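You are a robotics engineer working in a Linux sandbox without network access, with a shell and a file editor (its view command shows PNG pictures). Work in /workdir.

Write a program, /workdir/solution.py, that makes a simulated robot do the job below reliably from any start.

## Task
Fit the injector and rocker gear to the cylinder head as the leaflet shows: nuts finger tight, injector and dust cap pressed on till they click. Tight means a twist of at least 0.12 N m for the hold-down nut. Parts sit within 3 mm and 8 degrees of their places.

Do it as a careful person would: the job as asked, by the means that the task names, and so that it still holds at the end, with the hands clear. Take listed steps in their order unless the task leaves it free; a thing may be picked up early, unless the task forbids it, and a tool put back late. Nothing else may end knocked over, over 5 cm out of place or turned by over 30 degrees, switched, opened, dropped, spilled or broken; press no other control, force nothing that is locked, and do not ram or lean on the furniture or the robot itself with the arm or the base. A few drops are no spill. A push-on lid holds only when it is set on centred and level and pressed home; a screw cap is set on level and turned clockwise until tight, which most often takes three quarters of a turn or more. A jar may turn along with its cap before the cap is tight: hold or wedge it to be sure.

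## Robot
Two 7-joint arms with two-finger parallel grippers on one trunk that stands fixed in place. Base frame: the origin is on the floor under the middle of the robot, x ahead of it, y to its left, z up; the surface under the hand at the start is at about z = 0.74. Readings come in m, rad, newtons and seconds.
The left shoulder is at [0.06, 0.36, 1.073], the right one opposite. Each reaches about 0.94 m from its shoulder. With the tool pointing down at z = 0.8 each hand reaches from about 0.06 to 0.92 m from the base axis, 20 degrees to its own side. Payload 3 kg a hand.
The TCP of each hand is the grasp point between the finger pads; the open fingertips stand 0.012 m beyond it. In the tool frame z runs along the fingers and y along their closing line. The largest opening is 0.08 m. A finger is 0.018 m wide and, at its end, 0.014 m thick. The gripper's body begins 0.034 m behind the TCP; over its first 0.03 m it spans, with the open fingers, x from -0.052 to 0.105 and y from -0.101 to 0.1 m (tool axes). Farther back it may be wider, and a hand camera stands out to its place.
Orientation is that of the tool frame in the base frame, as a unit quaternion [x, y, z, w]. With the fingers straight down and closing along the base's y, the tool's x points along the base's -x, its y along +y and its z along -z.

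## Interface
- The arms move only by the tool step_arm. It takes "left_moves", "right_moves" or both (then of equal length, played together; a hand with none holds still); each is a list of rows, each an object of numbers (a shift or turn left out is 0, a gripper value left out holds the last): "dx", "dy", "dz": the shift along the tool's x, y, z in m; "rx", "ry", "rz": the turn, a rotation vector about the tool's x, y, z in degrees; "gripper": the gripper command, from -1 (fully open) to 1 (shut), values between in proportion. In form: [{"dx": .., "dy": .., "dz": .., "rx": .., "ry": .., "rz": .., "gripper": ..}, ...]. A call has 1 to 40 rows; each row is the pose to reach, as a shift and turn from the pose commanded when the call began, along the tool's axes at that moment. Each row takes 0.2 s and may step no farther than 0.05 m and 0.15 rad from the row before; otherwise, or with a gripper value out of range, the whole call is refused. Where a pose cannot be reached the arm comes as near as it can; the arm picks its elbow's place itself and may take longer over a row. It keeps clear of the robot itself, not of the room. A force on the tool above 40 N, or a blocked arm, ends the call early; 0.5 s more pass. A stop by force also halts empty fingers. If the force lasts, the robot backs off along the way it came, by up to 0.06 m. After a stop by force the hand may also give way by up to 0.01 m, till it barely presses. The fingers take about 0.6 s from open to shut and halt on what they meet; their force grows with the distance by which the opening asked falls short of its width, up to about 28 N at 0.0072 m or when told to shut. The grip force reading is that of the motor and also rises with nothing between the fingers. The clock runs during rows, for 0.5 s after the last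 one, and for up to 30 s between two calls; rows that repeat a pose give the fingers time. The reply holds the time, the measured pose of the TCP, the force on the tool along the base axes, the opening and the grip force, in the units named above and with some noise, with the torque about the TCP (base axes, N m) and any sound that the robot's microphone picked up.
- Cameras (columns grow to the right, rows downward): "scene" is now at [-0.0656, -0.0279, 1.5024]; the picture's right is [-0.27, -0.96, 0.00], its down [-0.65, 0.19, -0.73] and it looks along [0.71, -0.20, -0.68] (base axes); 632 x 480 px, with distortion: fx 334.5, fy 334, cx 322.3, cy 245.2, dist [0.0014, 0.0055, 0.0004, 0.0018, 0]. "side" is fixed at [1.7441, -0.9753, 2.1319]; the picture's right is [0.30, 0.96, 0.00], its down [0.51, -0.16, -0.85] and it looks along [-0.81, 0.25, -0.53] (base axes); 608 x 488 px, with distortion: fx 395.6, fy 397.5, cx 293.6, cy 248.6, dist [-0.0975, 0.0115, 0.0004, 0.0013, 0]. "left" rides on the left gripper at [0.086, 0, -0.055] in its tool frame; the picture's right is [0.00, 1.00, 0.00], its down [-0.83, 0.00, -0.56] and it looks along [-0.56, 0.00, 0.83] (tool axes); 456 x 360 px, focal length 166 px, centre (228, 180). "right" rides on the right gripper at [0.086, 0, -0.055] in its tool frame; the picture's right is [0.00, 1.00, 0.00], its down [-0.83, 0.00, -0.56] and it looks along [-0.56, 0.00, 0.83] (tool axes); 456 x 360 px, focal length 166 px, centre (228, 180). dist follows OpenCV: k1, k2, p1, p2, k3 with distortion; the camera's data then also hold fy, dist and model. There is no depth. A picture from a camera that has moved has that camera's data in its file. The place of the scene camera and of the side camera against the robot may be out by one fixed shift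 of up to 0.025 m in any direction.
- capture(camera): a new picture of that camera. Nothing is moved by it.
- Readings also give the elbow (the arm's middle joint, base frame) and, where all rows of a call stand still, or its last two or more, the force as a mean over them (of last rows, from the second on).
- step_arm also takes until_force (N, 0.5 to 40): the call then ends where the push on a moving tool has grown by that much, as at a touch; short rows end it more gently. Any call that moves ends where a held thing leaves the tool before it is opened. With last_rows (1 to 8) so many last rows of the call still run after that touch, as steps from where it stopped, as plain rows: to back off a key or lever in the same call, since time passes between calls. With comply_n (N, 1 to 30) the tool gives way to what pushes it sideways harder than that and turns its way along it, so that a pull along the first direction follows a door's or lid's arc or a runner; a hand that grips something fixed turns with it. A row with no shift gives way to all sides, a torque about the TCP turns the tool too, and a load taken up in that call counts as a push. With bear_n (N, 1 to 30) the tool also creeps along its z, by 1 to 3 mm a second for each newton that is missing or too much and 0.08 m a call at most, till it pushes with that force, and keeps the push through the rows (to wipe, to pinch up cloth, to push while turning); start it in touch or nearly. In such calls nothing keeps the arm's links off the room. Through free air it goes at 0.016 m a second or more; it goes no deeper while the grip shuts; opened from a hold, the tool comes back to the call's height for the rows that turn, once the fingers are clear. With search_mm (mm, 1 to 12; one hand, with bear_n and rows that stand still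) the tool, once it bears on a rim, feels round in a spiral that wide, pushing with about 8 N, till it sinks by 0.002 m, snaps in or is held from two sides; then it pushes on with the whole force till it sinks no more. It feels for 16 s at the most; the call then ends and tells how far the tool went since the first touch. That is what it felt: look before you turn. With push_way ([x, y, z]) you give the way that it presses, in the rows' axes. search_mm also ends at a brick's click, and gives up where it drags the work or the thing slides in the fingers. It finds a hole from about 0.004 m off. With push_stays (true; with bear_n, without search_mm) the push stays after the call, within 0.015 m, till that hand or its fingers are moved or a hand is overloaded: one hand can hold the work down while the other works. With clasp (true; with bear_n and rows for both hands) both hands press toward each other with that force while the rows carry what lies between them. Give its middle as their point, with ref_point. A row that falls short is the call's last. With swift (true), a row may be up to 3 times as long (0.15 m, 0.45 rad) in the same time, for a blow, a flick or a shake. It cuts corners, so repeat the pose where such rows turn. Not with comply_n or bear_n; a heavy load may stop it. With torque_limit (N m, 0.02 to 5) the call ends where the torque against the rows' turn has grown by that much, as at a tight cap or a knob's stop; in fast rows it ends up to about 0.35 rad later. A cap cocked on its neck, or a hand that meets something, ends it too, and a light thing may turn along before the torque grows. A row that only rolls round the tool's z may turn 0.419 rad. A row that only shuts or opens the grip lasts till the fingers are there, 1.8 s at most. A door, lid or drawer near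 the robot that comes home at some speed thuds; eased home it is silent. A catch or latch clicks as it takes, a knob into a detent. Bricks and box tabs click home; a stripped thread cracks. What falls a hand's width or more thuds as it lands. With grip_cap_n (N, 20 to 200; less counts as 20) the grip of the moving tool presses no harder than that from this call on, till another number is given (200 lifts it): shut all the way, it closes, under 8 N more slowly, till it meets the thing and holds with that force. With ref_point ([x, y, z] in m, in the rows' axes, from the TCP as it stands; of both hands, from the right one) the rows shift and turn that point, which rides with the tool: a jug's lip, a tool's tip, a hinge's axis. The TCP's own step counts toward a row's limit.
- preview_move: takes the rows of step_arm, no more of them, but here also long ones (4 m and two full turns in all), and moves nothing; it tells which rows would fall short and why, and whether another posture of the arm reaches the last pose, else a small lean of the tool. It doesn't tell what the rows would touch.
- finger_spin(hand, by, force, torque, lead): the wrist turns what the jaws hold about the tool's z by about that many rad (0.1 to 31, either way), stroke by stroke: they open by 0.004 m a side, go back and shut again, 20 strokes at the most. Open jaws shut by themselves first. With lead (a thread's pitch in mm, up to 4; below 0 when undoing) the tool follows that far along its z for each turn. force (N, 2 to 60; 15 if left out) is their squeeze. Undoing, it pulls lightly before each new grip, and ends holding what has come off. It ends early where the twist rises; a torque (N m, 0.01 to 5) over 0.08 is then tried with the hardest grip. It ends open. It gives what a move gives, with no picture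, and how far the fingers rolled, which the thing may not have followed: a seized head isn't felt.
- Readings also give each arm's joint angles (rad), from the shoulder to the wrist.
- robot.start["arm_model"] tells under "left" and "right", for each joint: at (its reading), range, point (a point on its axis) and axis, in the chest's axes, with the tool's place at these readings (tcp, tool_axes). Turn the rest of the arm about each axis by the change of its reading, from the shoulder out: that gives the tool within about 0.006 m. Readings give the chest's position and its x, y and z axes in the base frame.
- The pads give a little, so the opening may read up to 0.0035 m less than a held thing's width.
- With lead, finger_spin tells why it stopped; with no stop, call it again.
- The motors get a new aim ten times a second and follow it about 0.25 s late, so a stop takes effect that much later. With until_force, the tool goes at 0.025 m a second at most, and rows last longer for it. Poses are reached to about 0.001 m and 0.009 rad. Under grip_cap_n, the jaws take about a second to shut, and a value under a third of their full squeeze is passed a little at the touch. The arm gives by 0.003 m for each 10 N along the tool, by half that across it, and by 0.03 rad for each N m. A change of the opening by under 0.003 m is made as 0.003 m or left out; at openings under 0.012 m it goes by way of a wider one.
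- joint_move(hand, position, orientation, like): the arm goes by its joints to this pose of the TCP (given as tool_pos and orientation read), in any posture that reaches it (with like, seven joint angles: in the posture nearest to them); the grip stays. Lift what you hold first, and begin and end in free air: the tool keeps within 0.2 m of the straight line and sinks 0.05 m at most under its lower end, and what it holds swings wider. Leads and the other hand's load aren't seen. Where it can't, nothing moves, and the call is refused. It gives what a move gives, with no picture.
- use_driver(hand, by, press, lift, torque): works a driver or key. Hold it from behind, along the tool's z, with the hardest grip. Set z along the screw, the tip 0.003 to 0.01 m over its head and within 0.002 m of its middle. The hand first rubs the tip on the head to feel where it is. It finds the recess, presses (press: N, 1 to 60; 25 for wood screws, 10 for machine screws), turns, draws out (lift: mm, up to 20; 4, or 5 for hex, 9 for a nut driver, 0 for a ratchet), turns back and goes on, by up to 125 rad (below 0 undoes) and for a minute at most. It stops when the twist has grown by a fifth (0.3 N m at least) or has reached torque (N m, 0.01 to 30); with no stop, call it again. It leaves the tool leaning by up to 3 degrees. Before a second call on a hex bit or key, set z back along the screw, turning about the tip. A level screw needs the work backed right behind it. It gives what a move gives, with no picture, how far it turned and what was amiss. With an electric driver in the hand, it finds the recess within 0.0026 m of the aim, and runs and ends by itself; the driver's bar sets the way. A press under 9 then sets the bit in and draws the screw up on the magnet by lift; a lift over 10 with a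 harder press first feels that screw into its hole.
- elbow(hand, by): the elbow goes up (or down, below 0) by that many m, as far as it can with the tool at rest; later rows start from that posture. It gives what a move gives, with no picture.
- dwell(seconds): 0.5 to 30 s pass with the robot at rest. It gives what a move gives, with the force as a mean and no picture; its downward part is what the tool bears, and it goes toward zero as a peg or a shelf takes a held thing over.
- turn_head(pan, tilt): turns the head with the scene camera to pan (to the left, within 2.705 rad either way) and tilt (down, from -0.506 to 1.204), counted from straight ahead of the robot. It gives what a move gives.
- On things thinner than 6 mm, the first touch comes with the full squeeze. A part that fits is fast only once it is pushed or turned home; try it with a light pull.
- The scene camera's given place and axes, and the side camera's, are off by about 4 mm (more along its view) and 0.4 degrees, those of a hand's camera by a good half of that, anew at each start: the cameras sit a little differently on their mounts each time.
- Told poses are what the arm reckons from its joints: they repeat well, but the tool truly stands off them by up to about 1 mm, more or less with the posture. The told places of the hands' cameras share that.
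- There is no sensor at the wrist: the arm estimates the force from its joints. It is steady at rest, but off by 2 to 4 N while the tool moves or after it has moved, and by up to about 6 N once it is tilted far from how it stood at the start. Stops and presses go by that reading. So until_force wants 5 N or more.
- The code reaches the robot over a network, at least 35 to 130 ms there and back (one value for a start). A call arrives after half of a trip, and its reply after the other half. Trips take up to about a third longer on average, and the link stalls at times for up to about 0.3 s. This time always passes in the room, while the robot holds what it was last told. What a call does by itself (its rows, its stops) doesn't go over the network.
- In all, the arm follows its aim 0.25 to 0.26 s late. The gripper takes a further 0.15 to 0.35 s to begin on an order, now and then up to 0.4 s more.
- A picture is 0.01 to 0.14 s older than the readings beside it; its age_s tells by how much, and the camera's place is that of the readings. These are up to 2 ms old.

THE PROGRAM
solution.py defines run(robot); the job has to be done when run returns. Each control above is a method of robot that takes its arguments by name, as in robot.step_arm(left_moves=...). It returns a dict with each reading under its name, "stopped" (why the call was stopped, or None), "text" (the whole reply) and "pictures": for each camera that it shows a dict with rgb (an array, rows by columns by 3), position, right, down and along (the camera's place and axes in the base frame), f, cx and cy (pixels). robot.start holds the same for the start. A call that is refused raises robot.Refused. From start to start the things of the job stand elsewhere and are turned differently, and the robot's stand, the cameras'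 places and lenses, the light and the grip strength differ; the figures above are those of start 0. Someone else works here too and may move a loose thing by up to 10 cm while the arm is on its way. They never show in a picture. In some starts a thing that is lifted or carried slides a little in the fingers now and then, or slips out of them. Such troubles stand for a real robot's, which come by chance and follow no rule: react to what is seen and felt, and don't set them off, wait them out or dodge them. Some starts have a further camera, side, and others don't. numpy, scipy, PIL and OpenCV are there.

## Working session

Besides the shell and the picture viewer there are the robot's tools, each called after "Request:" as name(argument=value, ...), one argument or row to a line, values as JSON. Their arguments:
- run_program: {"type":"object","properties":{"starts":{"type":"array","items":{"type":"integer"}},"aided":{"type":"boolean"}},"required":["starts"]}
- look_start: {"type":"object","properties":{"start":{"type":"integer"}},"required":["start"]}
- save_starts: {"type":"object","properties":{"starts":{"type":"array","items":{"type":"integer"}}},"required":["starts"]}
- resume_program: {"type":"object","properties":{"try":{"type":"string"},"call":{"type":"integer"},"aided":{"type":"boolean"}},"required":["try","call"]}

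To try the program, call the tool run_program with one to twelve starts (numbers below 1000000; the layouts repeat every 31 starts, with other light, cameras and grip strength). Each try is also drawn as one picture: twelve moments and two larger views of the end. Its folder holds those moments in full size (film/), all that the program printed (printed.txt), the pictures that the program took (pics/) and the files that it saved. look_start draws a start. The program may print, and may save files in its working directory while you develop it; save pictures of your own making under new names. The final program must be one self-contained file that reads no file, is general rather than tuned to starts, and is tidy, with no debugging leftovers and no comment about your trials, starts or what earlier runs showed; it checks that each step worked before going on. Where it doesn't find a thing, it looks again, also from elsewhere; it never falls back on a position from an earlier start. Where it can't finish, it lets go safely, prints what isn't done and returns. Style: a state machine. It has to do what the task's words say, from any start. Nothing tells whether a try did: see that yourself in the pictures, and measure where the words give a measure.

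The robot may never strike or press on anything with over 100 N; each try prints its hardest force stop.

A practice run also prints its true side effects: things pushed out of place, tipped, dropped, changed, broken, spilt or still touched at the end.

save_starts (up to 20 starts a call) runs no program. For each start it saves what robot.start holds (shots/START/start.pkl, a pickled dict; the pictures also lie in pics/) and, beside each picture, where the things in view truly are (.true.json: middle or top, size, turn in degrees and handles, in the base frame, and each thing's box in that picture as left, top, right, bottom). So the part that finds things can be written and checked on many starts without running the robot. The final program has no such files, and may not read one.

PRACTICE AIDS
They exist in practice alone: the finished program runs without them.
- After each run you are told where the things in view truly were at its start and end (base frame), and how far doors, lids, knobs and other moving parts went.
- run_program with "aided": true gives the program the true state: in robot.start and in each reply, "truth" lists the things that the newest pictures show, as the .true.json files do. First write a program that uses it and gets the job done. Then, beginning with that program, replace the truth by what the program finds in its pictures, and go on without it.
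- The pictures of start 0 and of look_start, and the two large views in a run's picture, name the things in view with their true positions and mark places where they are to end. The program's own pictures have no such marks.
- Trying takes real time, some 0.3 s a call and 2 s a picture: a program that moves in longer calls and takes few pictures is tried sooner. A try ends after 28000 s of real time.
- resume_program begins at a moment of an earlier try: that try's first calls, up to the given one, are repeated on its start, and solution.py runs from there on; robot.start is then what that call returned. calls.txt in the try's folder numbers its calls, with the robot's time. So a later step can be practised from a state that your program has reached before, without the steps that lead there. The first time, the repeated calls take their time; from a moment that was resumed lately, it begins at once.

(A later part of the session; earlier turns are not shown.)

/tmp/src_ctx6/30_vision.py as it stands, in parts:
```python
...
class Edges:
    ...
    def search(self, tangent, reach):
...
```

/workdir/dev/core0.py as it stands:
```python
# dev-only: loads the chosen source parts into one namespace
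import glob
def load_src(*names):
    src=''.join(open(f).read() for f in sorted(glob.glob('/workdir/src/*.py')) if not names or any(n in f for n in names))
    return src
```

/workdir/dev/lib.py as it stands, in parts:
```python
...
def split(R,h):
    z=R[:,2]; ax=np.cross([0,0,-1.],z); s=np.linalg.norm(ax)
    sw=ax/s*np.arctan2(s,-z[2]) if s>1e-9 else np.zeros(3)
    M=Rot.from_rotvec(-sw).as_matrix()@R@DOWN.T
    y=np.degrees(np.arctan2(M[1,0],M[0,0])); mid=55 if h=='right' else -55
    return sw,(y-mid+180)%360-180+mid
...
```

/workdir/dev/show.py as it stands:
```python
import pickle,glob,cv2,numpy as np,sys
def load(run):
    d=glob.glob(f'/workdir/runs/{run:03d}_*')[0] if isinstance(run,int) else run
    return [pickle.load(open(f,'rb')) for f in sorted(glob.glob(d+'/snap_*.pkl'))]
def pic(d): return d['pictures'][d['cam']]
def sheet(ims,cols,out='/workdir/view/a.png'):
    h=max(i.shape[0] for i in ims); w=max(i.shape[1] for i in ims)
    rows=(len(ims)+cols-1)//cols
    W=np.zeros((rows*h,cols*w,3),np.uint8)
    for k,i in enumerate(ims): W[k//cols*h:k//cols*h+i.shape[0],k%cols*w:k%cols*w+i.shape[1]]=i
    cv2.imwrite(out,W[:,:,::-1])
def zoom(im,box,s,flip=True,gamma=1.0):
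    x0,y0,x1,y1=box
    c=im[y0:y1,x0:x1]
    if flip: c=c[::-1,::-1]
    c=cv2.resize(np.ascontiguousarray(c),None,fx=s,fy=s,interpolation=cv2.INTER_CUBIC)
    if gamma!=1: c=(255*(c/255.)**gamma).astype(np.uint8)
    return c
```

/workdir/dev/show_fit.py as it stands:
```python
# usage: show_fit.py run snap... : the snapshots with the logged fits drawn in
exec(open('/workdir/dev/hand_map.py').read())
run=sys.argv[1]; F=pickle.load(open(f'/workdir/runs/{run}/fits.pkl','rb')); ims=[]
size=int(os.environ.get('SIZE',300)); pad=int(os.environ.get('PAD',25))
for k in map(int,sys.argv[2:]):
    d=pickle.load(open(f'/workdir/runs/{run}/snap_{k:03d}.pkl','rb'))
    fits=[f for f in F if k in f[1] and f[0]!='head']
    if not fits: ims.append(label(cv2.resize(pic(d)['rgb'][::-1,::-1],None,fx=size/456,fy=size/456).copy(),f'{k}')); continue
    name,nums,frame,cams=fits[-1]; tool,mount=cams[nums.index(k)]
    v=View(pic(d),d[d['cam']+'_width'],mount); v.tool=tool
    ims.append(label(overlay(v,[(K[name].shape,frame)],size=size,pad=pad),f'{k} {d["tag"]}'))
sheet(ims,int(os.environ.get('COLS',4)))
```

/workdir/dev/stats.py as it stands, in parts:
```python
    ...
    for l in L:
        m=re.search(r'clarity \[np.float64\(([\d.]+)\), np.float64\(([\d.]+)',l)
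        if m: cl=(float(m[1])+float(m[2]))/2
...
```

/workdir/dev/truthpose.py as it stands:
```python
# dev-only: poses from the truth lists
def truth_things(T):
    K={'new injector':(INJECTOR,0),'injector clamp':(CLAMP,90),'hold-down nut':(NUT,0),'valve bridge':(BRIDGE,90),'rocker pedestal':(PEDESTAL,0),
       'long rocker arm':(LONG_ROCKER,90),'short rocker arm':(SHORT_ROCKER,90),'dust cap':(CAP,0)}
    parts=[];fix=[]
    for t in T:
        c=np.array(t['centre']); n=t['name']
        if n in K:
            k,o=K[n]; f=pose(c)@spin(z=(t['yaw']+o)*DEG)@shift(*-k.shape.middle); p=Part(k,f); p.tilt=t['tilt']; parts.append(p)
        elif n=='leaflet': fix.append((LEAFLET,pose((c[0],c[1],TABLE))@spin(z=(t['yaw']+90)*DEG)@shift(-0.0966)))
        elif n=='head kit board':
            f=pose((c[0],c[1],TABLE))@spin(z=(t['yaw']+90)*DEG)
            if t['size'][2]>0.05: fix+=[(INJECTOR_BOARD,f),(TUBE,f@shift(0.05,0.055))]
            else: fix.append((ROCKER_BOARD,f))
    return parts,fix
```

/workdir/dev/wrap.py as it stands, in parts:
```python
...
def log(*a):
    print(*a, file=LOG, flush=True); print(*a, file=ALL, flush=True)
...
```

```bash
cd /workdir && cat dev/hand_map.py | head -40; python3 - <<'E'
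import re,glob,numpy as np
for f in sorted(glob.glob('runs/02[02]*/all.txt')):
    st='';out=[]
    for l in open(f):
        if l.startswith('=='): st=l.split('#')[0][3:].strip()
        m=re.search(r'#(\d+) .* q=\[(.*)\]',l)
        if m:
            q=eval(m.group(2))
            if q[5]<0.15 or abs(q[4])>1.7: out.append((st,int(m.group(1)),q[4],q[5]))
    g={}
    for st,n,a,b in out: g.setdefault(st,[]).append((round(a,1),round(b,1)))
    if g: print(f.split('/')[1],{k:(len(v),max(v,key=lambda t:abs(t[0])),min(v,key=lambda t:t[1])) for k,v in g.items()})
E
```

```text
# usage: hand_map.py run snap : draws relief + hand skin from a snapshot
exec(open('/workdir/dev/data.py').read())
K={s.kind.name:s.kind for s in STEPS}; SH=dict(LEAFLET=LEAFLET,TUBE=TUBE,A=INJECTOR_BOARD,B=ROCKER_BOARD); ST={s.name:s for s in STEPS}
def state(run,call):
    f=[f for f in sorted(glob.glob(f'/workdir/runs/{run}/state_*.pkl')) if int(f[-8:-4])<=call][-1]; S=pickle.load(open(f,'rb'))
    b=Bench(); b.head=S['head'][1]; b.fixtures={SH[k]:f for k,f in S['fixtures']}; b.parts=[Part(K[k],f) for k,f in S['parts']]; b.seated=[(ST[n],f) for n,f in S['seated']]; b.steps=list(STEPS[len(b.seated):])
    class R: pass
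    r=R(); r.start=pickle.load(open(f'/workdir/shots/{int(run.split("start")[1])%31}/start.pkl','rb')); link=Link(r); arms=[Arm(link,n) for n in('left','right')]
    for a,h,m,o in zip(arms,S['head'],S['mount'],S['off']): a.head=h; a.mount[:]=m; a.camera_offsets=o
    return b,arms
def view_of(run,k,arms):
    d=pickle.load(open(f'/workdir/runs/{run}/snap_{k:03d}.pkl','rb')); a=arms[d['cam']=='right']
    v=View(pic(d),d[d['cam']+'_width'],a.mount); v.tool[:3,3]-=np.median(a.camera_offsets,axis=0); v.number=k; v.d=d; return v
def topmap(b,pts,c,half=200,size=400):
    rel=Relief(b.bodies()); H=rel.grown[0]; c=rel.cells(np.array([c]))[0]
    im=H[c[0]-half:c[0]+half,c[1]-half:c[1]+half][::-1,::-1]; im=cv2.applyColorMap(np.clip(np.sqrt((im-TABLE+1e-6)/0.27)*255,0,255).astype(np.uint8),cv2.COLORMAP_TURBO)[:,:,::-1].copy()
    for q in rel.cells(pts): im[np.clip(half-1-(q[0]-c[0]),0,2*half-1),np.clip(half-1-(q[1]-c[1]),0,2*half-1)]=255
    return cv2.resize(im,(size,size),interpolation=cv2.INTER_AREA)
def fk(model,q,chest=np.array([0,0,1.0729])):
    T=np.eye(4); P=[];A=[]
    for a0,p,ax,qi in zip(model['at'],model['point'],model['axis'],q):
        p=np.array(p);ax=np.array(ax); P.append(carry(T,p)+chest); A.append(T[:3,:3]@ax)
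        T=T@pose(p,ax*(qi-a0))@pose(-p)
    return np.array(P),np.array(A),shift(*chest)@T@pose(model['tcp'],np.array(model['tool_axes']).T)
020_start33 {'push_out [injector]': (5, (-0.1, 0.1), (-0.1, 0.1)), 'inspect [long rocker]': (1, (0.1, 0.1), (0.1, 0.1)), 'pick [long rocker]': (2, (0.2, 0.1), (0.2, 0.1))}
020_start37 {'inspect [right bridge]': (21, (-1.8, 0.4), (-0.6, -0.2))}
020_start41 {'find_parts [injector]': (1, (-0.1, -0.0), (-0.1, -0.0)), 'inspect [left bridge]': (1, (-0.5, 0.1), (-0.5, 0.1)), 'pick [left bridge]': (3, (-0.5, 0.1), (-0.5, 0.1))}
020_start45 {'find_parts [injector]': (3, (0.7, 0.1), (-0.2, -0.2)), 'inspect [right bridge]': (24, (0.5, 0.1), (0.1, -0.1))}
020_start48 {'set_down [right rocker nut]': (3, (-0.3, 0.1), (-0.0, 0.1)), 'find_again [right rocker nut]': (1, (0.6, -0.1), (0.6, -0.1))}
020_start69 {'pick [long rocker]': (1, (-0.4, 0.1), (-0.4, 0.1))}
022_start103 {'find_parts [injector]': (2, (-0.5, 0.0), (-0.5, 0.0)), 'inspect [left bridge]': (1, (-1.2, 0.1), (-1.2, 0.1)), 'set_down [long rocker]': (2, (1.8, 0.1), (1.8, 0.1)), 'find_again [right rocker nut]': (1, (-0.2, -0.1), (-0.2, -0.1))}
022_start107 {'find_parts [injector]': (3, (0.8, -0.2), (0.8, -0.2)), 'set_down [right bridge]': (2, (2.8, 0.4), (2.8, 0.4)), 'inspect [short rocker]': (6, (-2.9, 0.7), (-0.1, -0.5)), 'pick [short rocker]': (6, (-2.8, 0.8), (-0.1, -0.5)), 'set_down [short rocker]': (3, (-2.1, 0.7), (-2.0, -0.4)), 'find_again [short rocker]': (2, (-2.9, -0.6), (-2.9, -0.6)), 'survey [short rocker]': (20, (-2.9, -0.6), (-2.9, -0.6)), 'finish [short rocker]': (6, (-2.9, -0.6), (-2.9, -0.6))}
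022_start110 {'inspect [right rocker nut]': (1, (0.7, 0.1), (0.7, 0.1)), 'pick [right rocker nut]': (4, (0.7, 0.1), (0.7, 0.1))}
022_start111 {'find_parts [injector]': (2, (-0.5, 0.1), (0.1, -0.0)), 'set_down [long rocker]': (1, (-1.0, 0.1), (-1.0, 0.1)), 'inspect [long rocker]': (1, (-0.7, 0.1), (-0.7, 0.1)), 'pick [long rocker]': (4, (-0.7, 0.1), (-0.6, 0.0))}
022_start115 {'set_down [right bridge]': (3, (2.8, 0.3), (2.7, 0.2)), 'find_again [left rocker nut]': (1, (0.2, -0.1), (0.2, -0.1))}
022_start120 {'find_parts [injector]': (1, (0.2, 0.0), (0.2, 0.0))}
022_start95 {'set_down [right bridge]': (2, (0.3, -0.1), (0.2, -0.2)), 'inspect [long rocker]': (1, (0.2, 0.1), (0.2, 0.1)), 'pick [long rocker]': (1, (0.3, 0.1), (0.3, 0.1)), 'find_again [left rocker nut]': (1, (0.1, 0.1), (0.1, 0.1)), 'find_again [right rocker nut]': (1, (0.6, 0.0), (0.6, 0.0))}
022_start99 {'inspect [left bridge]': (1, (0.4, 0.1), (0.4, 0.1)), 'pick [left bridge]': (1, (0.4, 0.1), (0.4, 0.1))}
```

```bash
cd /workdir && for r in 107 103; do echo "--- $r"; grep -E "^== (survey|find_parts|choose \[(inj|long|pede))|recognise|EXC" runs/022_start$r/log.txt | sed -E 's/moved \[[^]]*\]\[[^]]*\] //' | cut -c1-150 | awk '/choose \[inj/{n++} {print}' | head -75; done
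```

```text
--- 107
== survey [injector] #0 t=0 cpu=1 mb=103 pic 0
== find_parts [injector] #69 t=109 cpu=28 mb=217 pic 20
  recognise nothing at [ 552.2 -718.4  761.4]
  recognise nothing at [ 527.2 -693.4  769.4]
  recognise pedestal v[24, 25] sup 0.47 at [ 908.9 -201.2  781.2] lean 178 err [430.8 560.7  -1.3] true tilt 0 yaw 33.0
  recognise clamp v[26, 27] sup 0.68 at [ 379.3 -171.4  740.2] lean 0 err [ 0.3 -0.5 -0.2] true tilt 0 yaw 144.0
  recognise long rocker v[28, 29] sup 0.68 at [ 816.6 -419.5  740.1] lean 5 err [-0.8 -1.6 -1.3] true tilt 5 yaw 55.0
  recognise short rocker v[30, 31] sup 0.60 at [ 474.  -349.7  739.8] lean 0 err [-0.4 -0.7 -0.2] true tilt 0 yaw 166.0
  recognise bridge v[32, 33] sup 0.61 at [ 420.7 -541.1  740.2] lean 0 err [-0.3 -0.1  0.3] true tilt 0 yaw 177.0
  recognise bridge v[34, 35] sup 0.56 at [ 884.6 -575.6  739.2] lean 0 err [-1.4 -1.6 -0.7] true tilt 0 yaw -11.0
  recognise dust cap v[36, 37] sup 0.81 at [ 686.4 -181.3  748.3] lean 90 err [ 0.2 -1.  -0.7] true tilt 89 yaw 2.0
  recognise nut v[38, 39] sup 0.53 at [ 484.2 -437.4  739.8] lean 0 err [-0.8 -1.4 -0.9] true tilt 0 yaw 89.0
  recognise nut v[40, 41] sup 0.37 at [ 517.1 -108.8  739.8] lean 0 err [ 1.1 -3.8 -0.9] true tilt 0 yaw -112.0
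  recognise nut v[42, 43] sup 0.51 at [ 853.8 -253.7  739.6] lean 0 err [ 0.8 -0.7 -1.1] true tilt 0 yaw -180.0
== survey [injector] #149 t=284 cpu=77 mb=221 pic 44
== find_parts [injector] #183 t=332 cpu=82 mb=221 pic 54
  recognise dust cap v[54, 55] sup 0.37 at [ 509.2 -109.4  748.4] lean 90 err [-169.6   63.6   -0.6] true tilt 89 yaw 2.0
== survey [injector] #189 t=344 cpu=84 mb=221 pic 56
== find_parts [injector] #223 t=390 cpu=89 mb=221 pic 66
  recognise nut v[66, 67] sup 0.35 at [ 516.5 -109.3  739.9] lean 0 err [ 0.5 -4.3 -0.8] true tilt 0 yaw -112.0
  recognise nut v[68, 69] sup 0.38 at [ 522.5 -110.4  749.7] lean 100 err [ 0.3 -4.8  1.6] true tilt 0 yaw -112.0
== choose [injector] #238 t=414 cpu=93 mb=221 pic 70
  recognise nut v[73] sup 0.50 at [ 852.7 -254.6  740. ] lean 0 err [-0.3 -1.6 -0.7] true tilt 0 yaw -180.0
  recognise nut v[74] sup 0.53 at [ 822.6 -252.8  740. ] lean 0 err [-0.4 -1.8 -0.7] true tilt 0 yaw 171.0
  recognise nut v[75] sup 0.51 at [ 823.  -252.7  740. ] lean 0 err [ 0.  -1.7 -0.7] true tilt 0 yaw 171.0
  recognise nut v[76] sup 0.53 at [ 810.1 -234.7  740. ] lean 0 err [-0.9 -2.7 -0.7] true tilt 0 yaw 163.0
  recognise nut v[77] sup 0.72 at [ 810.2 -234.2  740. ] lean 0 err [-0.8 -2.2 -0.7] true tilt 0 yaw 163.0
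  recognise nut v[78] sup 0.71 at [ 789.8 -217.2  740. ] lean 0 err [-0.2 -1.2 -0.7] true tilt 0 yaw 142.0
  recognise nut v[79] sup 0.75 at [ 789.6 -217.   740. ] lean 0 err [-0.4 -1.  -0.7] true tilt 0 yaw 142.0
  recognise nut v[80] sup 0.74 at [ 770.  -198.7  740. ] lean 0 err [-0.  -1.7 -0.7] true tilt 0 yaw 136.0
  recognise nut v[81] sup 0.77 at [ 769.9 -198.6  740. ] lean 0 err [-0.1 -1.6 -0.7] true tilt 0 yaw 136.0
  recognise nut v[82] sup 0.75 at [ 750.2 -180.1  740. ] lean 0 err [ 0.2 -2.1 -0.7] true tilt 0 yaw 138.0
  recognise bridge v[108, 109] sup 0.59 at [ 399.5 -589.6  740. ] lean 0 err [-0.5 -0.6  0.1] true tilt 0 yaw -30.0
== choose [pedestal] #475 t=887 cpu=181 mb=232 pic 116
  EXC Setback('no pedestal can be gripped where it lies')
== choose [pedestal] #475 t=887 cpu=183 mb=232 pic 116
== survey [pedestal] #475 t=887 cpu=183 mb=232 pic 116
== find_parts [pedestal] #508 t=934 cpu=184 mb=232 pic 126
  recognise pedestal v[126, 127] sup 0.59 at [ 476.5 -761.7  738.8] lean 0 err [-1.5 -0.7 -0.7] true tilt 0 yaw 33.0
== choose [pedestal] #514 t=944 cpu=188 mb=232 pic 128
== choose [long rocker] #544 t=980 cpu=190 mb=232 pic 134
  EXC Setback('the right arm did not get there (stopped in row 4 (right hand): the held thing left the tool; the commanded pose is now the measured on
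  recognise short rocker v[143, 144] sup 0.60 at [ 512.7 -392.1  767.8] lean 177 err [-0.3 -1.4 -1. ] true tilt 177 yaw 2.0
  EXC Setback('the fingers met something on their way to the short rocker')
  recognise short rocker v[147, 148] sup 0.57 at [ 513.1 -391.9  767.1] lean 177 err [-0.2 -1.1 -1.5] true tilt 177 yaw 2.0
  EXC Setback('the right arm did not get there (it fell short)')
== survey [short rocker] #640 t=1137 cpu=226 mb=232 pic 153
  EXC Setback('the right arm did not get there (it fell short)')
== survey [short rocker] #642 t=1139 cpu=226 mb=232 pic 153
  EXC Setback('the right arm did not get there (it fell short)')
== survey [short rocker] #644 t=1140 cpu=226 mb=232 pic 153
  EXC Setback('the right arm did not get there (it fell short)')
== survey [short rocker] #646 t=1142 cpu=226 mb=232 pic 153
  EXC Setback('the right arm did not get there (it fell short)')
== survey [short rocker] #648 t=1143 cpu=226 mb=232 pic 153
  EXC Setback('the right arm did not get there (it fell short)')
== survey [short rocker] #650 t=1145 cpu=226 mb=232 pic 153
  EXC Setback('the right arm did not get there (it fell short)')
== survey [short rocker] #652 t=1147 cpu=227 mb=232 pic 153
  EXC Setback('the right arm did not get there (it fell short)')
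== survey [short rocker] #654 t=1148 cpu=227 mb=232 pic 153
  EXC Setback('the right arm did not get there (it fell short)')
== survey [short rocker] #656 t=1150 cpu=227 mb=232 pic 153
  EXC Setback('the right arm did not get there (it fell short)')
== survey [short rocker] #658 t=1151 cpu=227 mb=232 pic 153
  EXC Setback('the right arm did not get there (it fell short)')
  EXC Setback('the right arm did not get there (it fell short)')
  EXC Setback('the right arm did not get there (it fell short)')
  EXC Setback('the right arm did not get there (it fell short)')
--- 103
== survey [injector] #0 t=0 cpu=1 mb=100 pic 0
== find_parts [injector] #66 t=104 cpu=27 mb=215 pic 20
  recognise pedestal v[20, 21] sup 0.57 at [ 375.2 -246.2  740.4] lean 0 err [-0.8 -0.2  0.9] true tilt 0 yaw 136.0
  recognise clamp v[22, 23] sup 0.72 at [734.8 224.9 748.4] lean 6 err [ 0.1 -0.3 -0.1] true tilt 6 yaw 77.0
  recognise short rocker v[24, 25] sup 0.47 at [ 849.2 -292.4  739.7] lean 0 err [-0.3  0.2 -0.3] true tilt 0 yaw 59.0
  recognise nothing at [ 747.3 -122.6  763. ]
  recognise nothing at [ 717.3 -125.1  763. ]
  recognise nothing at [ 542.3 -177.6  755. ]
  recognise nothing at [ 762.3 -122.6  756.2]
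  recognise nothing at [ 559.8 -182.6  755. ]
  recognise bridge v[36, 37] sup 0.51 at [ 525.3 -175.8  745.5] lean 10 err [-0.8  0.  -0.5] true tilt 10 yaw 85.0
  recognise bridge v[38, 39] sup 0.52 at [ 665.4 -205.6  747.7] lean 0 err [-0.6 -0.6 -0.2] true tilt 0 yaw 78.0
  recognise dust cap v[40, 41] sup 0.63 at [639.  140.5 748. ] lean 1 err [ 0.1 -0.5  0.2] true tilt 0 yaw -45.0
  recognise nut v[42, 43] sup 0.51 at [492.7 164.  739.9] lean 0 err [-0.3 -0.  -0.8] true tilt 0 yaw 52.0
  recognise nut v[44, 45] sup 0.64 at [653.6 257.3 747.9] lean 0 err [-0.4  0.3  0.2] true tilt 0 yaw -78.0
  recognise nut v[46, 47] sup 0.66 at [603.5 235.9 748.5] lean 0 err [-0.5 -0.1  0.8] true tilt 0 yaw -175.0
== survey [injector] #158 t=313 cpu=98 mb=225 pic 48
== find_parts [injector] #190 t=354 cpu=103 mb=225 pic 58
  recognise nothing at [ 737.3 -145.1  755. ]
  recognise nothing at [ 759.8 -122.6  763. ]
  recognise nothing at [ 527.3 -307.6  755. ]
  recognise nothing at [ 802.3 -115.1  755. ]
  recognise nothing at [ 527.3 -282.6  763. ]
== survey [injector] #220 t=429 cpu=142 mb=225 pic 68
== find_parts [injector] #253 t=476 cpu=147 mb=225 pic 78
  recognise nothing at [ 759.8 -122.6  763. ]
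  recognise nothing at [ 727.3 -147.6  763. ]
  recognise nothing at [ 784.8 -140.1  763. ]
  recognise nothing at [ 707.3 -127.6  763. ]
  recognise nothing at [ 532.3 -287.6  756.2]
== choose [injector] #285 t=556 cpu=186 mb=225 pic 88
== choose [pedestal] #447 t=934 cpu=201 mb=225 pic 118
== choose [long rocker] #476 t=969 cpu=203 mb=225 pic 124
== survey [long rocker] #476 t=969 cpu=203 mb=225 pic 124
== find_parts [long rocker] #509 t=1013 cpu=204 mb=225 pic 134
  recognise nothing at [ 739.8 -145.1  763. ]
  recognise nothing at [ 759.8 -120.1  755. ]
  recognise nothing at [ 707.3 -127.6  763. ]
  recognise nothing at [ 794.8 -130.1  755. ]
  recognise long rocker v[142, 143] sup 0.30 at [ 732.6 -142.7  758.9] lean 100 err [-0.5  0.1 -0.8] true tilt 114 yaw -93.0
  recognise nothing at [ 757.5 -125.9  754.2]
  EXC Setback('no long rocker was found')
== choose [long rocker] #546 t=1105 cpu=255 mb=225 pic 146
== survey [long rocker] #546 t=1105 cpu=255 mb=225 pic 146
== find_parts [long rocker] #578 t=1155 cpu=256 mb=225 pic 156
  recognise nothing at [ 759.8 -122.6  763. ]
  recognise nothing at [ 737.3 -145.1  755. ]
  recognise nothing at [ 527.3 -305.1  755. ]
  recognise long rocker v[162, 163] sup 0.32 at [ 732.3 -142.1  758.7] lean 101 err [-0.7  0.6 -1.3] true tilt 114 yaw -93.0
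  recognise long rocker v[164, 165] sup 0.32 at [ 732.4 -143.3  759.9] lean 100 err [-0.1 -1.   1. ] true tilt 114 yaw -93.0
== choose [long rocker] #609 t=1221 cpu=294 mb=225 pic 166
  recognise long rocker v[170, 171] sup 0.33 at [374.9 -54.1 757.6] lean 93 err [ 0.   0.1 -0.9] true tilt 95 yaw -136.0
== choose [long rocker] #635 t=1267 cpu=308 mb=225 pic 172
  recognise long rocker v[176, 177] sup 0.63 at [373.9 102.3 741.5] lean 5 err [ 0.   0.3 -0.1] true tilt 5 yaw 116.0
== choose [long rocker] #663 t=1316 cpu=319 mb=225 pic 178
  EXC Setback('the nut does not lie as it did')
  recognise nothing at [603.5 235.9 754.2]
== survey [left rocker nut] #740 t=1425 cpu=325 mb=225 pic 194
== find_parts [left rocker nut] #771 t=1464 cpu=326 mb=225 pic 204
== survey [left rocker nut] #771 t=1464 cpu=327 mb=225 pic 204
== find_parts [left rocker nut] #806 t=1510 cpu=327 mb=225 pic 214
  recognise nut v[214, 215] sup 0.66 at [597.4 302.9 748. ] lean 0 err [ 0.4 -0.1  0.3] true tilt 0 yaw 176.0
  recognise nut v[226, 227] sup 0.70 at [399.  -10.6 740.2] lean 0 err [ 0.  -0.6 -0.5] true tilt 0 yaw -90.0
```

```bash
cd /workdir && python3 dev/show_fit.py 022_start107 24 25 40 41 66 67 68 69 && cp view/a.png view/b.png && python3 dev/show_fit.py 022_start103 142 143 162 163 170 171 26 27; cat src/35_atlas.py
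```

```text
# ---------------------------------------------------------------- finding things on the table

class Atlas:
    """Pictures laid onto level planes over the table, in which the outlines of things are sought.

    The things' middles lie within half of the centre, and they reach no farther than radius."""

    def __init__(self, views, bodies, centre, half, radius, cell=2.5 * MM):
        self.views, self.cell, self.layer, self.margin = views, cell, 1.6 * cell, int(radius / cell) + 1
        axes = [np.arange(c - h - radius, c + h + radius, cell, dtype=np.float32) for c, h in zip(centre, half)]
        self.places = np.stack(np.meshgrid(*axes, indexing="ij"), -1)
        self.middles = self.places[self.margin:-self.margin, self.margin:-self.margin]
        self.free = [view.free_pixels(bodies) for view in views]
        self.layers = {}

    def laid(self, height):
        """Each picture's colours on a level plane, and how much each cell of it is worth."""
        points = np.dstack([self.places, np.full(self.places.shape[:2], height, np.float32)])
        for view, free in zip(self.views, self.free):
            local = cv2.transform(points, inverse(view.camera)[:3])
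            pixels = view.pixels(local).astype(np.float32)
            drop = view.camera[2, 3] - height
            sharpness = (drop / np.maximum(local[..., 2], 0.02) / np.linalg.norm(local, axis=2)) ** 2
            worth = cv2.remap(free, pixels, None, cv2.INTER_NEAREST) * (local[..., 2] > 0.03) * sharpness
            if worth.any():
                yield cv2.remap(view.rgb, pixels, None, cv2.INTER_LINEAR).astype(np.float32), worth.astype(np.float32)

    def edges(self, layer):
        """The direction of the edges on a layer, as cosine and sine of twice their angle."""
        if layer not in self.layers:
            total, weight = np.zeros((2, *self.places.shape[:2]), np.float32), 0.5
            for colours, worth in self.laid(TABLE + layer * self.layer):
                tones = np.sqrt(colours + 10)
                along_x, along_y = (cv2.Sobel(tones, -1, *order) for order in ((0, 1), (1, 0)))
                xx, yy, xy = (cv2.transform(product, np.ones((1, 3)))
                              for product in (along_x ** 2, along_y ** 2, along_x * along_y))
                total += np.array([xx - yy, 2 * xy]) * (worth / (xx + yy + 25))
                weight = weight + worth
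            self.layers[layer] = total / weight
        return self.layers[layer]

    def yellowness(self, height):
        """How much less blue than green a level plane shows, compared with most of it."""
        total, weight = np.zeros(self.places.shape[:2], np.float32), 0.3
        for colours, worth in self.laid(height):
            tint = np.log((colours[..., 1] + 12) / (colours[..., 2] + 12))
            total += (tint - np.percentile(tint[worth > 0.1 * worth.max()], 60)) * worth
            weight = weight + worth
        return total / weight

    def summed(self, field, points, weights):
        """The weighted sum of the field over the points, as they are moved to each cell."""
        rows, columns = self.middles.shape[:2]
        total = np.zeros((rows, columns), np.float32)
        for (row, column), weight in zip(np.round(points[:, :2] / self.cell).astype(int) + self.margin, weights):
            cv2.scaleAdd(field[row:row + rows, column:column + columns], weight, total, total)
        return total

    def votes(self, shape, frame):
        """How well the shape's upper edges match the pictures if it is moved to each cell."""
        up = frame[2, :3]
        upper = shape.sharp & (np.maximum(shape.first @ up, shape.second @ up) > 0.45)
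        points = carry(frame, shape.points[upper])
        across = shape.tangents[upper] @ frame[:2, :3].T
        angles, lengths = np.arctan2(across[:, 0], -across[:, 1]), shape.lengths[upper]
        layers = np.round((points[:, 2] - TABLE) / self.layer).astype(int)
        return sum(self.summed(field, points[layers == layer], (lengths * wave(2 * angles))[layers == layer])
                   for layer in np.unique(layers)
                   for field, wave in zip(self.edges(layer), (np.cos, np.sin))) / lengths.sum()

    def best(self, frames, merit_of, count):
        """The merits and poses of the best places to which one of the frames can be moved."""
        merit = np.full(self.middles.shape[:2], -1, np.float32)
        which = np.zeros(merit.shape, int)
        for index, frame in enumerate(frames):
            votes = merit_of(frame)
            which[votes > merit] = index
            merit = np.maximum(merit, votes)
        size = 2 * int(12 * MM / self.cell) + 1
        tops = np.argwhere((merit >= cv2.dilate(merit, np.ones((size, size)))) & (merit > 0))
        tops = sorted(map(tuple, tops), key=lambda cell: -merit[cell])[:count]
        return [(merit[cell], shift(*self.middles[cell]) @ frames[which[cell]]) for cell in tops]

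    def outlines(self, shape, headings, count=1, roll=0.0, floors=(TABLE,)):
        """The likeliest poses of a shape that lies, rolled by so much, on one of the floors."""
        rolled = spin(x=roll) @ shift(*-shape.middle)
        lift = -carry(rolled, shape.corners)[:, 2].min()
        frames = [shift(z=floor + lift) @ spin(z=heading) @ rolled for floor in floors for heading in headings]
        return [frame for _, frame in self.best(frames, functools.partial(self.votes, shape), count)]

    def yellow_spots(self, count):
        """The middles of small yellow things."""
        def merit_of(frame):
            blurred = cv2.GaussianBlur(np.maximum(self.yellowness(frame[2, 3]), 0), (0, 0), 5 * MM / self.cell)
            return blurred[self.margin:-self.margin, self.margin:-self.margin]
        frames = [shift(z=TABLE + height * MM) for height in (7, 11, 15)]
        return [frame[:3, 3] for merit, frame in self.best(frames, merit_of, count) if merit > 0.08]

    def paper_edges(self, width, headings, count):
        """The poses of straight edges behind which the wood gives way to paper of that width."""
        paleness = -self.yellowness(TABLE)
        along = np.arange(-width / 2 - 0.04, width / 2 + 0.04, self.cell)
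        strips = np.array([(x, y, 0) for x in np.array([-9, -5, 5, 9]) * MM for y in along])
        weights = np.sign(strips[:, 0]) * np.where(np.abs(strips[:, 1]) < width / 2, 1, -1) / len(along)
        frames = [shift(z=TABLE) @ spin(z=heading) for heading in headings]
        edges = self.best(frames, lambda frame: self.summed(paleness, carry(frame, strips), weights), count)
        return [frame for _, frame in edges]
```

View /workdir/view/b.png

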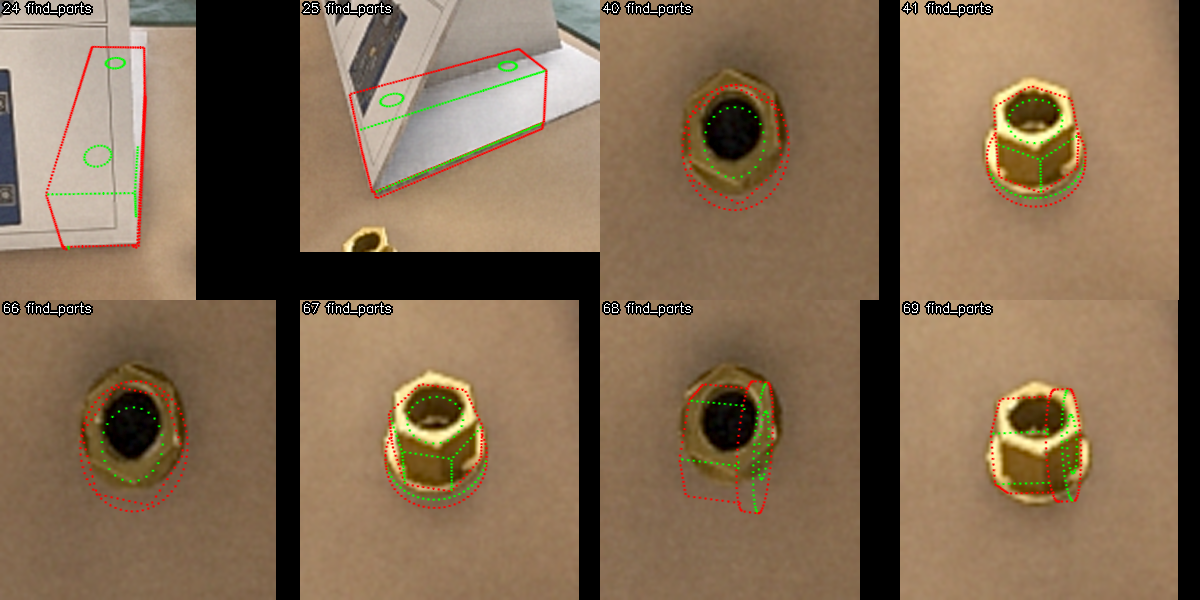

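View /workdir/view/a.png

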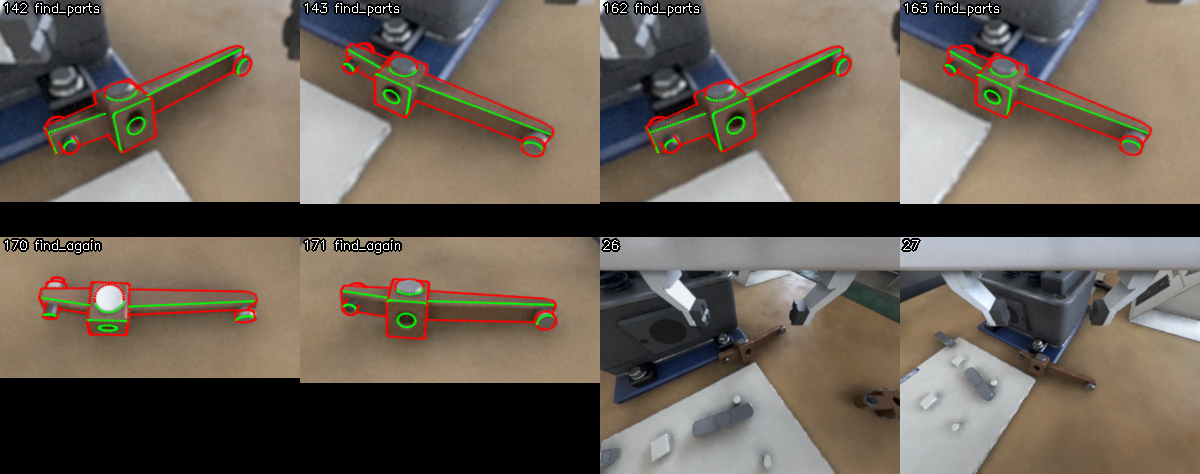

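```bash
cd /workdir && ls dev; cat dev/data.py | head -40; python3 - <<'E'
import re,glob,numpy as np
T={};F={}
for f in sorted(glob.glob('runs/02[02]*/log.txt')+glob.glob('runs/018*/log.txt')):
    cl=None;st=''
    for l in open(f):
        if l.startswith('=='): st=l.split()[1]
        m=re.search(r'clarity \[(.*)\]',l)
        if m: cl=[float(x) for x in re.findall(r'[\d.]+',m.group(1).replace('float64',''))]
        m=re.search(r'recognise ([a-z ]+) v\[(\d+), (\d+)\] sup ([\d.]+).*lean (\d+) err \[(.*)\] true tilt (\d+)',l)
        if m and cl:
            e=np.linalg.norm([float(x) for x in m.group(6).split()]); c=float(m.group(4))/np.mean(cl)
            lean,tilt=int(m.group(5)),int(m.group(7))
            ok=e<3.5 and (abs(lean-tilt)<20 or m.group(1)=='clamp')
            (T if ok else F).setdefault(m.group(1),[]).append((round(c,2),f.split('/')[1][4:],int(m.group(2)),round(e),lean,tilt))
for k in T: print(k,len(T[k]),sorted(T[k])[:4])
print()
for k in F: print(k,len(F[k]),sorted(F[k])[::-1][:9])
E
```

```text
aid1.py
closeups.py
collect.py
core0.py
data.py
hand_map.py
head0.pkl
layouts.pkl
lg.sh
lib.py
loc_big0.pkl
loc_big16.pkl
loc_nut.pkl
loc_small0.pkl
loc_small1.pkl
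m_all.py
m_head.py
m_head2.py
m_parts.py
measure.py
mk_layouts.py
ortho.py
probe.py
recal.py
show.py
show_fit.py
small.pkl
small.py
stats.py
t_a.py
t_atlas.py
t_b.py
t_c.py
t_d.py
t_det.py
t_det2.py
t_fa.py
t_fb.py
t_fg.py
t_fit.py
t_fix.py
t_lead.py
t_leaf.py
t_loc.py
t_loc3.py
t_map.py
t_nut0.py
t_nut1.py
t_nut2.py
t_nut3.py
t_plan.py
t_r2.py
t_rake.py
t_strand.py
t_swivel.py
t_top.py
t_tube.py
t_why.py
t_why2.py
t_yel.py
tri.py
truth_all.py
truthpose.py
wrap.py
import sys,time,glob,os; sys.path.insert(0,'/workdir/dev')
from core0 import load_src
exec(load_src()); exec(open('/workdir/dev/truthpose.py').read())
from show import *
np.set_printoptions(precision=2,suppress=True,linewidth=190)
def p6(f): return f"{np.round(f[:3,3]*1000,1)}{np.round(turn_of(f)/DEG,1)}"
class Data:
    def __init__(s,d):
        s.dir=d; s.start=int(d.split('start')[-1]); s.snaps=load(d); t=pickle.load(open(d+'/truth.pkl','rb'))
        s.T=t['T']; s.head=dict(zip(('left','right'),t['head'])); s.mount=dict(zip(('left','right'),t['mount'])); s.off=dict(zip(('left','right'),t['off']))
        s.parts,s.fix=truth_things(s.T)
    def views(s,tag,hand=None):
        out=[]
        for k,d in enumerate(s.snaps):
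            if d['tag'] in ([tag] if isinstance(tag,str) else tag) and hand in (None,d['cam']):
                v=View(pic(d),d[d['cam']+'_width'],s.mount[d['cam']]); v.tool[:3,3]-=s.off[d['cam']]; v.number=k; v.hand=d['cam']; v.truth=d.get('truth'); out.append(v)
        return out
def datasets(*starts):
    L=sorted((os.path.dirname(f) for f in glob.glob('/workdir/runs/*/truth.pkl')),key=lambda d:int(d.split('start')[-1]))
    for d in L:
        if not starts or int(d.split('start')[-1]) in starts: yield Data(d)
def overlay(view,items,size=300,pad=12,box=None,gamma=0.75,others=()):
    E=[Edges(view,sh,f,2,others) for sh,f in items]; E=[e for e in E if e.count]
    if box is None:
        at=np.vstack([e.at for e in E]) if E else np.array([[0,0],[456,360.]])
        lo=np.maximum(at.min(0)-pad,0).astype(int); hi=np.minimum(at.max(0)+pad,[456,360]).astype(int)
    else: lo,hi=np.array(box[:2]),np.array(box[2:])
    s=size/max(hi-lo)
    im=cv2.resize(view.rgb[lo[1]:hi[1],lo[0]:hi[0]],None,fx=s,fy=s,interpolation=cv2.INTER_CUBIC)
    im=(255*(np.clip(im,0,255)/255)**gamma).astype(np.uint8)
    for e in E:
      for p,o in zip(e.at,e.outline):
        q=(p-lo+0.5)*s-0.5; cv2.circle(im,(int(q[0]*16),int(q[1]*16)),9,(255,0,0) if o else (0,255,0),-1,cv2.LINE_AA,4)
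    return np.ascontiguousarray(im[::-1,::-1])
def label(im,t): cv2.putText(im,str(t),(2,12),0,0.42,(0,0,0),3); cv2.putText(im,str(t),(2,12),0,0.42,(255,255,255),1); return imTraceback (most recent call last):
  File "<stdin>", line 8, in <module>
ValueError: could not convert string to float: '.'
```

```bash
cd /workdir && cat > dev/sep.py <<'E'
import re,glob,sys,numpy as np
T={};F={}
for f in sorted(sum((glob.glob(f'runs/{p}*/log.txt') for p in sys.argv[1:]),[])):
    cl=None;st=''
    for l in open(f):
        if l.startswith('=='): st=l.split()[1]
        m=re.search(r'clarity \[(.*)\]',l)
        if m: cl=[float(x) for x in re.findall(r'0\.\d+',m.group(1))]
        m=re.search(r'recognise ([a-z ]+) v\[(\d+), (\d+)\] sup ([\d.]+).*lean (\d+) err \[(.*)\] true tilt (\d+)',l)
        if m and cl:
            e=np.linalg.norm([float(x) for x in m.group(6).split()]); c=float(m.group(4))/np.mean(cl)
            lean,tilt=int(m.group(5)),int(m.group(7))
            ok=e<3.5 and (abs(lean-tilt)<20 or m.group(1)=='clamp')
            (T if ok else F).setdefault(m.group(1),[]).append((round(float(c),2),f.split('/')[1].replace('_start','/'),int(m.group(2)),round(e),lean,tilt))
for k in T: print(k,len(T[k]),sorted(T[k])[:4])
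print()
for k in F: print(k,len(F[k]),sorted(F[k])[::-1][:9])
E
python3 dev/sep.py 018 020 022; grep -h clarity runs/022*/log.txt | sed 's/np.float64//g' | tr '\n' ' '
```

```text
pedestal 53 [(0.55, '018/43', 20, 3, 0, 0), (0.6, '018/43', 64, 3, 0, 0), (0.6, '020/41', 20, 2, 0, 0), (0.61, '020/62', 20, 1, 0, 0)]
clamp 36 [(0.51, '022/111', 22, 3, 11, 13), (0.82, '018/43', 32, 1, 0, 0), (0.91, '018/39', 24, 2, 6, 7), (0.93, '020/48', 22, 0, 15, 17)]
short rocker 43 [(0.65, '020/37', 26, 0, 0, 0), (0.66, '020/37', 28, 0, 0, 0), (0.68, '018/43', 36, 1, 0, 0), (0.68, '020/62', 38, 2, 5, 0)]
long rocker 77 [(0.48, '022/103', 142, 1, 100, 114), (0.51, '022/103', 162, 2, 101, 114), (0.51, '022/103', 164, 1, 100, 114), (0.52, '022/103', 170, 1, 93, 95)]
bridge 98 [(0.66, '020/37', 34, 1, 0, 0), (0.72, '018/47', 28, 1, 0, 0), (0.72, '022/120', 28, 1, 0, 0), (0.72, '022/120', 40, 1, 0, 0)]
dust cap 33 [(0.8, '018/31', 44, 1, 0, 0), (0.87, '018/35', 38, 2, 0, 0), (0.89, '018/34', 34, 1, 4, 0), (0.92, '020/62', 48, 1, 0, 0)]
nut 121 [(0.57, '018/43', 80, 2, 0, 0), (0.61, '020/48', 178, 2, 0, 0), (0.62, '018/43', 92, 1, 0, 0), (0.65, '018/43', 104, 2, 0, 0)]

pedestal 32 [(0.72, '022/107', 24, 707, 178, 0), (0.67, '020/45', 26, 262, 88, 7), (0.66, '018/31', 28, 922, 177, 0), (0.64, '020/33', 32, 954, 178, 0), (0.64, '020/33', 22, 24, 93, 0), (0.64, '018/31', 24, 881, 109, 0), (0.64, '018/31', 22, 889, 112, 0), (0.62, '018/44', 26, 793, 124, 0), (0.62, '018/43', 22, 955, 36, 0)]
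bridge 94 [(1.02, '020/45', 170, 260, 89, 0), (1.02, '020/45', 142, 261, 90, 0), (1.0, '020/45', 166, 257, 89, 0), (1.0, '020/45', 162, 260, 89, 0), (1.0, '020/45', 158, 260, 89, 0), (0.98, '020/45', 154, 260, 89, 0), (0.98, '020/45', 146, 260, 89, 0), (0.95, '020/45', 174, 258, 90, 0), (0.95, '020/45', 150, 260, 89, 0)]
long rocker 70 [(0.61, '020/53', 24, 5, 7, 0), (0.57, '020/41', 446, 803, 79, 114), (0.57, '020/41', 122, 776, 90, 114), (0.57, '018/42', 28, 888, 89, 10), (0.56, '020/41', 408, 767, 96, 114), (0.56, '020/41', 356, 765, 97, 114), (0.56, '020/41', 302, 764, 96, 114), (0.56, '020/41', 298, 772, 97, 114), (0.56, '020/41', 248, 764, 97, 114)]
dust cap 4 [(0.8, '022/110', 42, 79, 0, 0), (0.57, '022/107', 54, 181, 90, 89), (0.57, '018/38', 50, 55, 0, 0), (0.45, '020/62', 73, 327, 90, 0)]
clamp 10 [(0.56, '018/49', 74, 58, 12, 13), (0.56, '018/49', 58, 59, 11, 13), (0.56, '018/49', 54, 59, 11, 13), (0.56, '018/49', 22, 59, 11, 13), (0.55, '022/111', 24, 61, 12, 13), (0.54, '018/49', 70, 60, 10, 13), (0.52, '022/111', 68, 59, 11, 13), (0.52, '022/111', 66, 59, 11, 13), (0.52, '018/49', 56, 60, 8, 13)]
nut 6 [(0.74, '020/32', 125, 4, 0, 0), (0.72, '020/53', 38, 4, 180, 27), (0.58, '022/107', 68, 5, 100, 0), (0.57, '022/107', 40, 4, 0, 0), (0.57, '020/41', 56, 53, 180, 0), (0.54, '022/107', 66, 4, 0, 0)]
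short rocker 10 [(0.63, '022/115', 30, 266, 0, 0), (0.62, '020/69', 102, 160, 3, 5), (0.53, '020/41', 520, 909, 69, 0), (0.47, '022/115', 36, 205, 9, 0), (0.47, '020/41', 268, 949, 103, 0), (0.47, '020/41', 250, 950, 104, 0), (0.47, '020/41', 210, 319, 94, 0), (0.47, '020/41', 128, 966, 104, 0), (0.45, '020/41', 518, 911, 90, 0)]
  clarity [(0.7), (0.56)]   clarity [(0.62), (0.68)]   clarity [(0.57), (0.61)]   clarity [(0.68), (0.66)]   clarity [(0.68), (0.71)]   clarity [(0.62), (0.66)]   clarity [(0.64), (0.66)]   clarity [(0.61), (0.66)]   clarity [(0.55), (0.71)]   clarity [(0.64), (0.67)] 
```

```bash
cd /workdir && grep -E "^== (survey|find_parts|find_again)|recognise (dust|nut|noth)|follow.*dust|EXC" runs/022_start110/log.txt | sed -E 's/moved \[[^]]*\]\[[^]]*\] //' | cut -c1-150; echo; grep -E "^== (survey|find_parts|find_again)|recognise (clamp|noth)|follow.*clamp|EXC" runs/022_start111/log.txt | sed -E 's/moved \[[^]]*\]\[[^]]*\] //' | cut -c1-150 | head -30;  python3 dev/show_fit.py 022_start110 42 43 && cp view/a.png view/b.png; python3 dev/show_fit.py 022_start111 22 23 24 25; python3 -c "
from PIL import Image
a,b=Image.open('view/a.png'),Image.open('view/b.png'); c=Image.new('RGB',(1200,600)); c.paste(a,(0,0)); c.paste(b,(0,300)); c.save('view/a.png')"
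```

```text
== survey [injector] #0 t=0 cpu=1 mb=103 pic 0
== find_parts [injector] #71 t=110 cpu=28 mb=217 pic 20
  recognise nothing at [ 427.5 -601.4  756.2]
  recognise dust cap v[42, 43] sup 0.47 at [706.9 -96.8 747.5] lean 0 err [ 24.9 -74.8  -0.3] true tilt 0 yaw 62.0
  recognise nut v[44, 45] sup 0.47 at [805.8 -46.7 740. ] lean 0 err [-0.2  0.3 -0.7] true tilt 0 yaw 65.0
  recognise nut v[46, 47] sup 0.48 at [ 442.9 -223.3  740. ] lean 0 err [-1.1 -0.3 -0.7] true tilt 0 yaw 57.0
  recognise nut v[48, 49] sup 0.43 at [ 730.9 -195.9  750. ] lean 102 err [-0.   1.  -0.3] true tilt 103 yaw -4.0
  EXC Setback('the right arm did not get there (stopped in row 3 (right hand): the held thing left the tool; the commanded pose is now the measured on
== find_again [clamp] #212 t=383 cpu=104 mb=229 pic 58
== find_again [pedestal] #364 t=708 cpu=121 mb=229 pic 89
== find_again [short rocker] #454 t=816 cpu=137 mb=229 pic 108
== find_again [left rocker nut] #512 t=896 cpu=149 mb=229 pic 120
  recognise nut v[120, 121] sup 0.49 at [ 479.5 -720.   739.9] lean 0 err [-0.5  1.  -0.8] true tilt 0 yaw 92.0
== find_again [right rocker nut] #573 t=1127 cpu=161 mb=229 pic 132
  recognise nut v[132, 133] sup 0.47 at [449.7 -39.7 750. ] lean 100 err [-1.3 -0.5 -0.2] true tilt 103 yaw 171.0
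  EXC Setback('the fingers have too little room at the nut')
== find_again [right rocker nut] #608 t=1180 cpu=171 mb=229 pic 140
  recognise nut v[140, 141] sup 0.66 at [447.5  -0.7 740. ] lean 0 err [-1.5  0.3 -0.7] true tilt 0 yaw -151.0
  follow d=2.3 dust cap v[148, 149] sup 0.03 at [708.8 -95.6 747.5] lean 0 err [ 26.8 -73.6  -1.2] true tilt 0 yaw 62.0
  EXC Setback('the dust cap does not lie as it did')
== find_again [dust cap] #661 t=1397 cpu=174 mb=229 pic 150
  recognise nothing at [706.9 -96.8 754.7]
== survey [dust cap] #668 t=1407 cpu=174 mb=229 pic 152
== find_parts [dust cap] #701 t=1451 cpu=175 mb=229 pic 162
  recognise dust cap v[162, 163] sup 0.67 at [681.4 -21.7 747.6] lean 0 err [-0.6  0.3 -1.2] true tilt 0 yaw 62.0
  follow d=0.3 dust cap v[164, 165] sup 0.63 at [681.2 -21.9 747.5] lean 0 err [-0.8  0.1 -1.2] true tilt 0 yaw 62.0
== find_again [dust cap] #726 t=1486 cpu=179 mb=229 pic 168
  recognise dust cap v[168, 169] sup 0.74 at [ 475.3 -798.8  740. ] lean 0 err [ 0.3  1.2 -0.8] true tilt 0 yaw -79.0
  follow d=0.2 dust cap v[170, 171] sup 0.64 at [ 475.1 -798.8  740. ] lean 0 err [ 0.1  1.2 -0.8] true tilt 0 yaw -79.0

== survey [injector] #0 t=0 cpu=1 mb=103 pic 0
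== find_parts [injector] #68 t=114 cpu=29 mb=220 pic 20
  recognise clamp v[22, 23] sup 0.34 at [580.  184.1 748.4] lean 11 err [ 0.5 -2.7  0.1] true tilt 13 yaw -162.0
  recognise clamp v[24, 25] sup 0.37 at [578.5 186.8 748.5] lean 12 err [  9.1 -59.8   3.2] true tilt 13 yaw -162.0
  recognise nothing at [ 597.4 -244.3  753.7]
  recognise nothing at [559.9 138.2 747. ]
== survey [injector] #155 t=299 cpu=77 mb=220 pic 46
== find_parts [injector] #187 t=343 cpu=83 mb=220 pic 56
  follow d=0.8 clamp v[64, 65] sup 0.33 at [578.4 187.4 748. ] lean 12 err [ 10.  -59.2   2.6] true tilt 13 yaw -162.0
  EXC Setback('the clamp does not lie as it did')
== find_again [clamp] #237 t=430 cpu=91 mb=220 pic 66
  recognise clamp v[66, 67] sup 0.35 at [578.2 186.8 748.4] lean 11 err [ -0.2 -58.7   0.8] true tilt 13 yaw -162.0
  recognise clamp v[68, 69] sup 0.35 at [578.3 186.8 748.3] lean 11 err [  0.2 -58.8   0.5] true tilt 13 yaw -162.0
== survey [clamp] #249 t=447 cpu=93 mb=220 pic 70
== find_parts [clamp] #284 t=496 cpu=94 mb=220 pic 80
  recognise clamp v[80, 81] sup 0.63 at [578.6 186.9 748.5] lean 13 err [-0.6  0.3 -0.6] true tilt 13 yaw -162.0
  follow d=0.5 clamp v[82, 83] sup 0.62 at [578.5 186.6 748.1] lean 12 err [-0.8 -0.  -0.9] true tilt 13 yaw -162.0
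  EXC Setback('the right arm did not get there (stopped in row 4 (right hand): the held thing left the tool; the commanded pose is now the measured on
== find_again [left bridge] #377 t=824 cpu=103 mb=220 pic 97
  EXC Setback('the right arm did not get there (stopped in row 4 (right hand): the held thing left the tool; the commanded pose is now the measured on
== find_again [right bridge] #428 t=893 cpu=110 mb=220 pic 108
== find_again [long rocker] #509 t=1005 cpu=128 mb=222 pic 126
== find_again [left rocker nut] #597 t=1133 cpu=145 mb=222 pic 144
== find_again [right rocker nut] #672 t=1429 cpu=157 mb=222 pic 156
```

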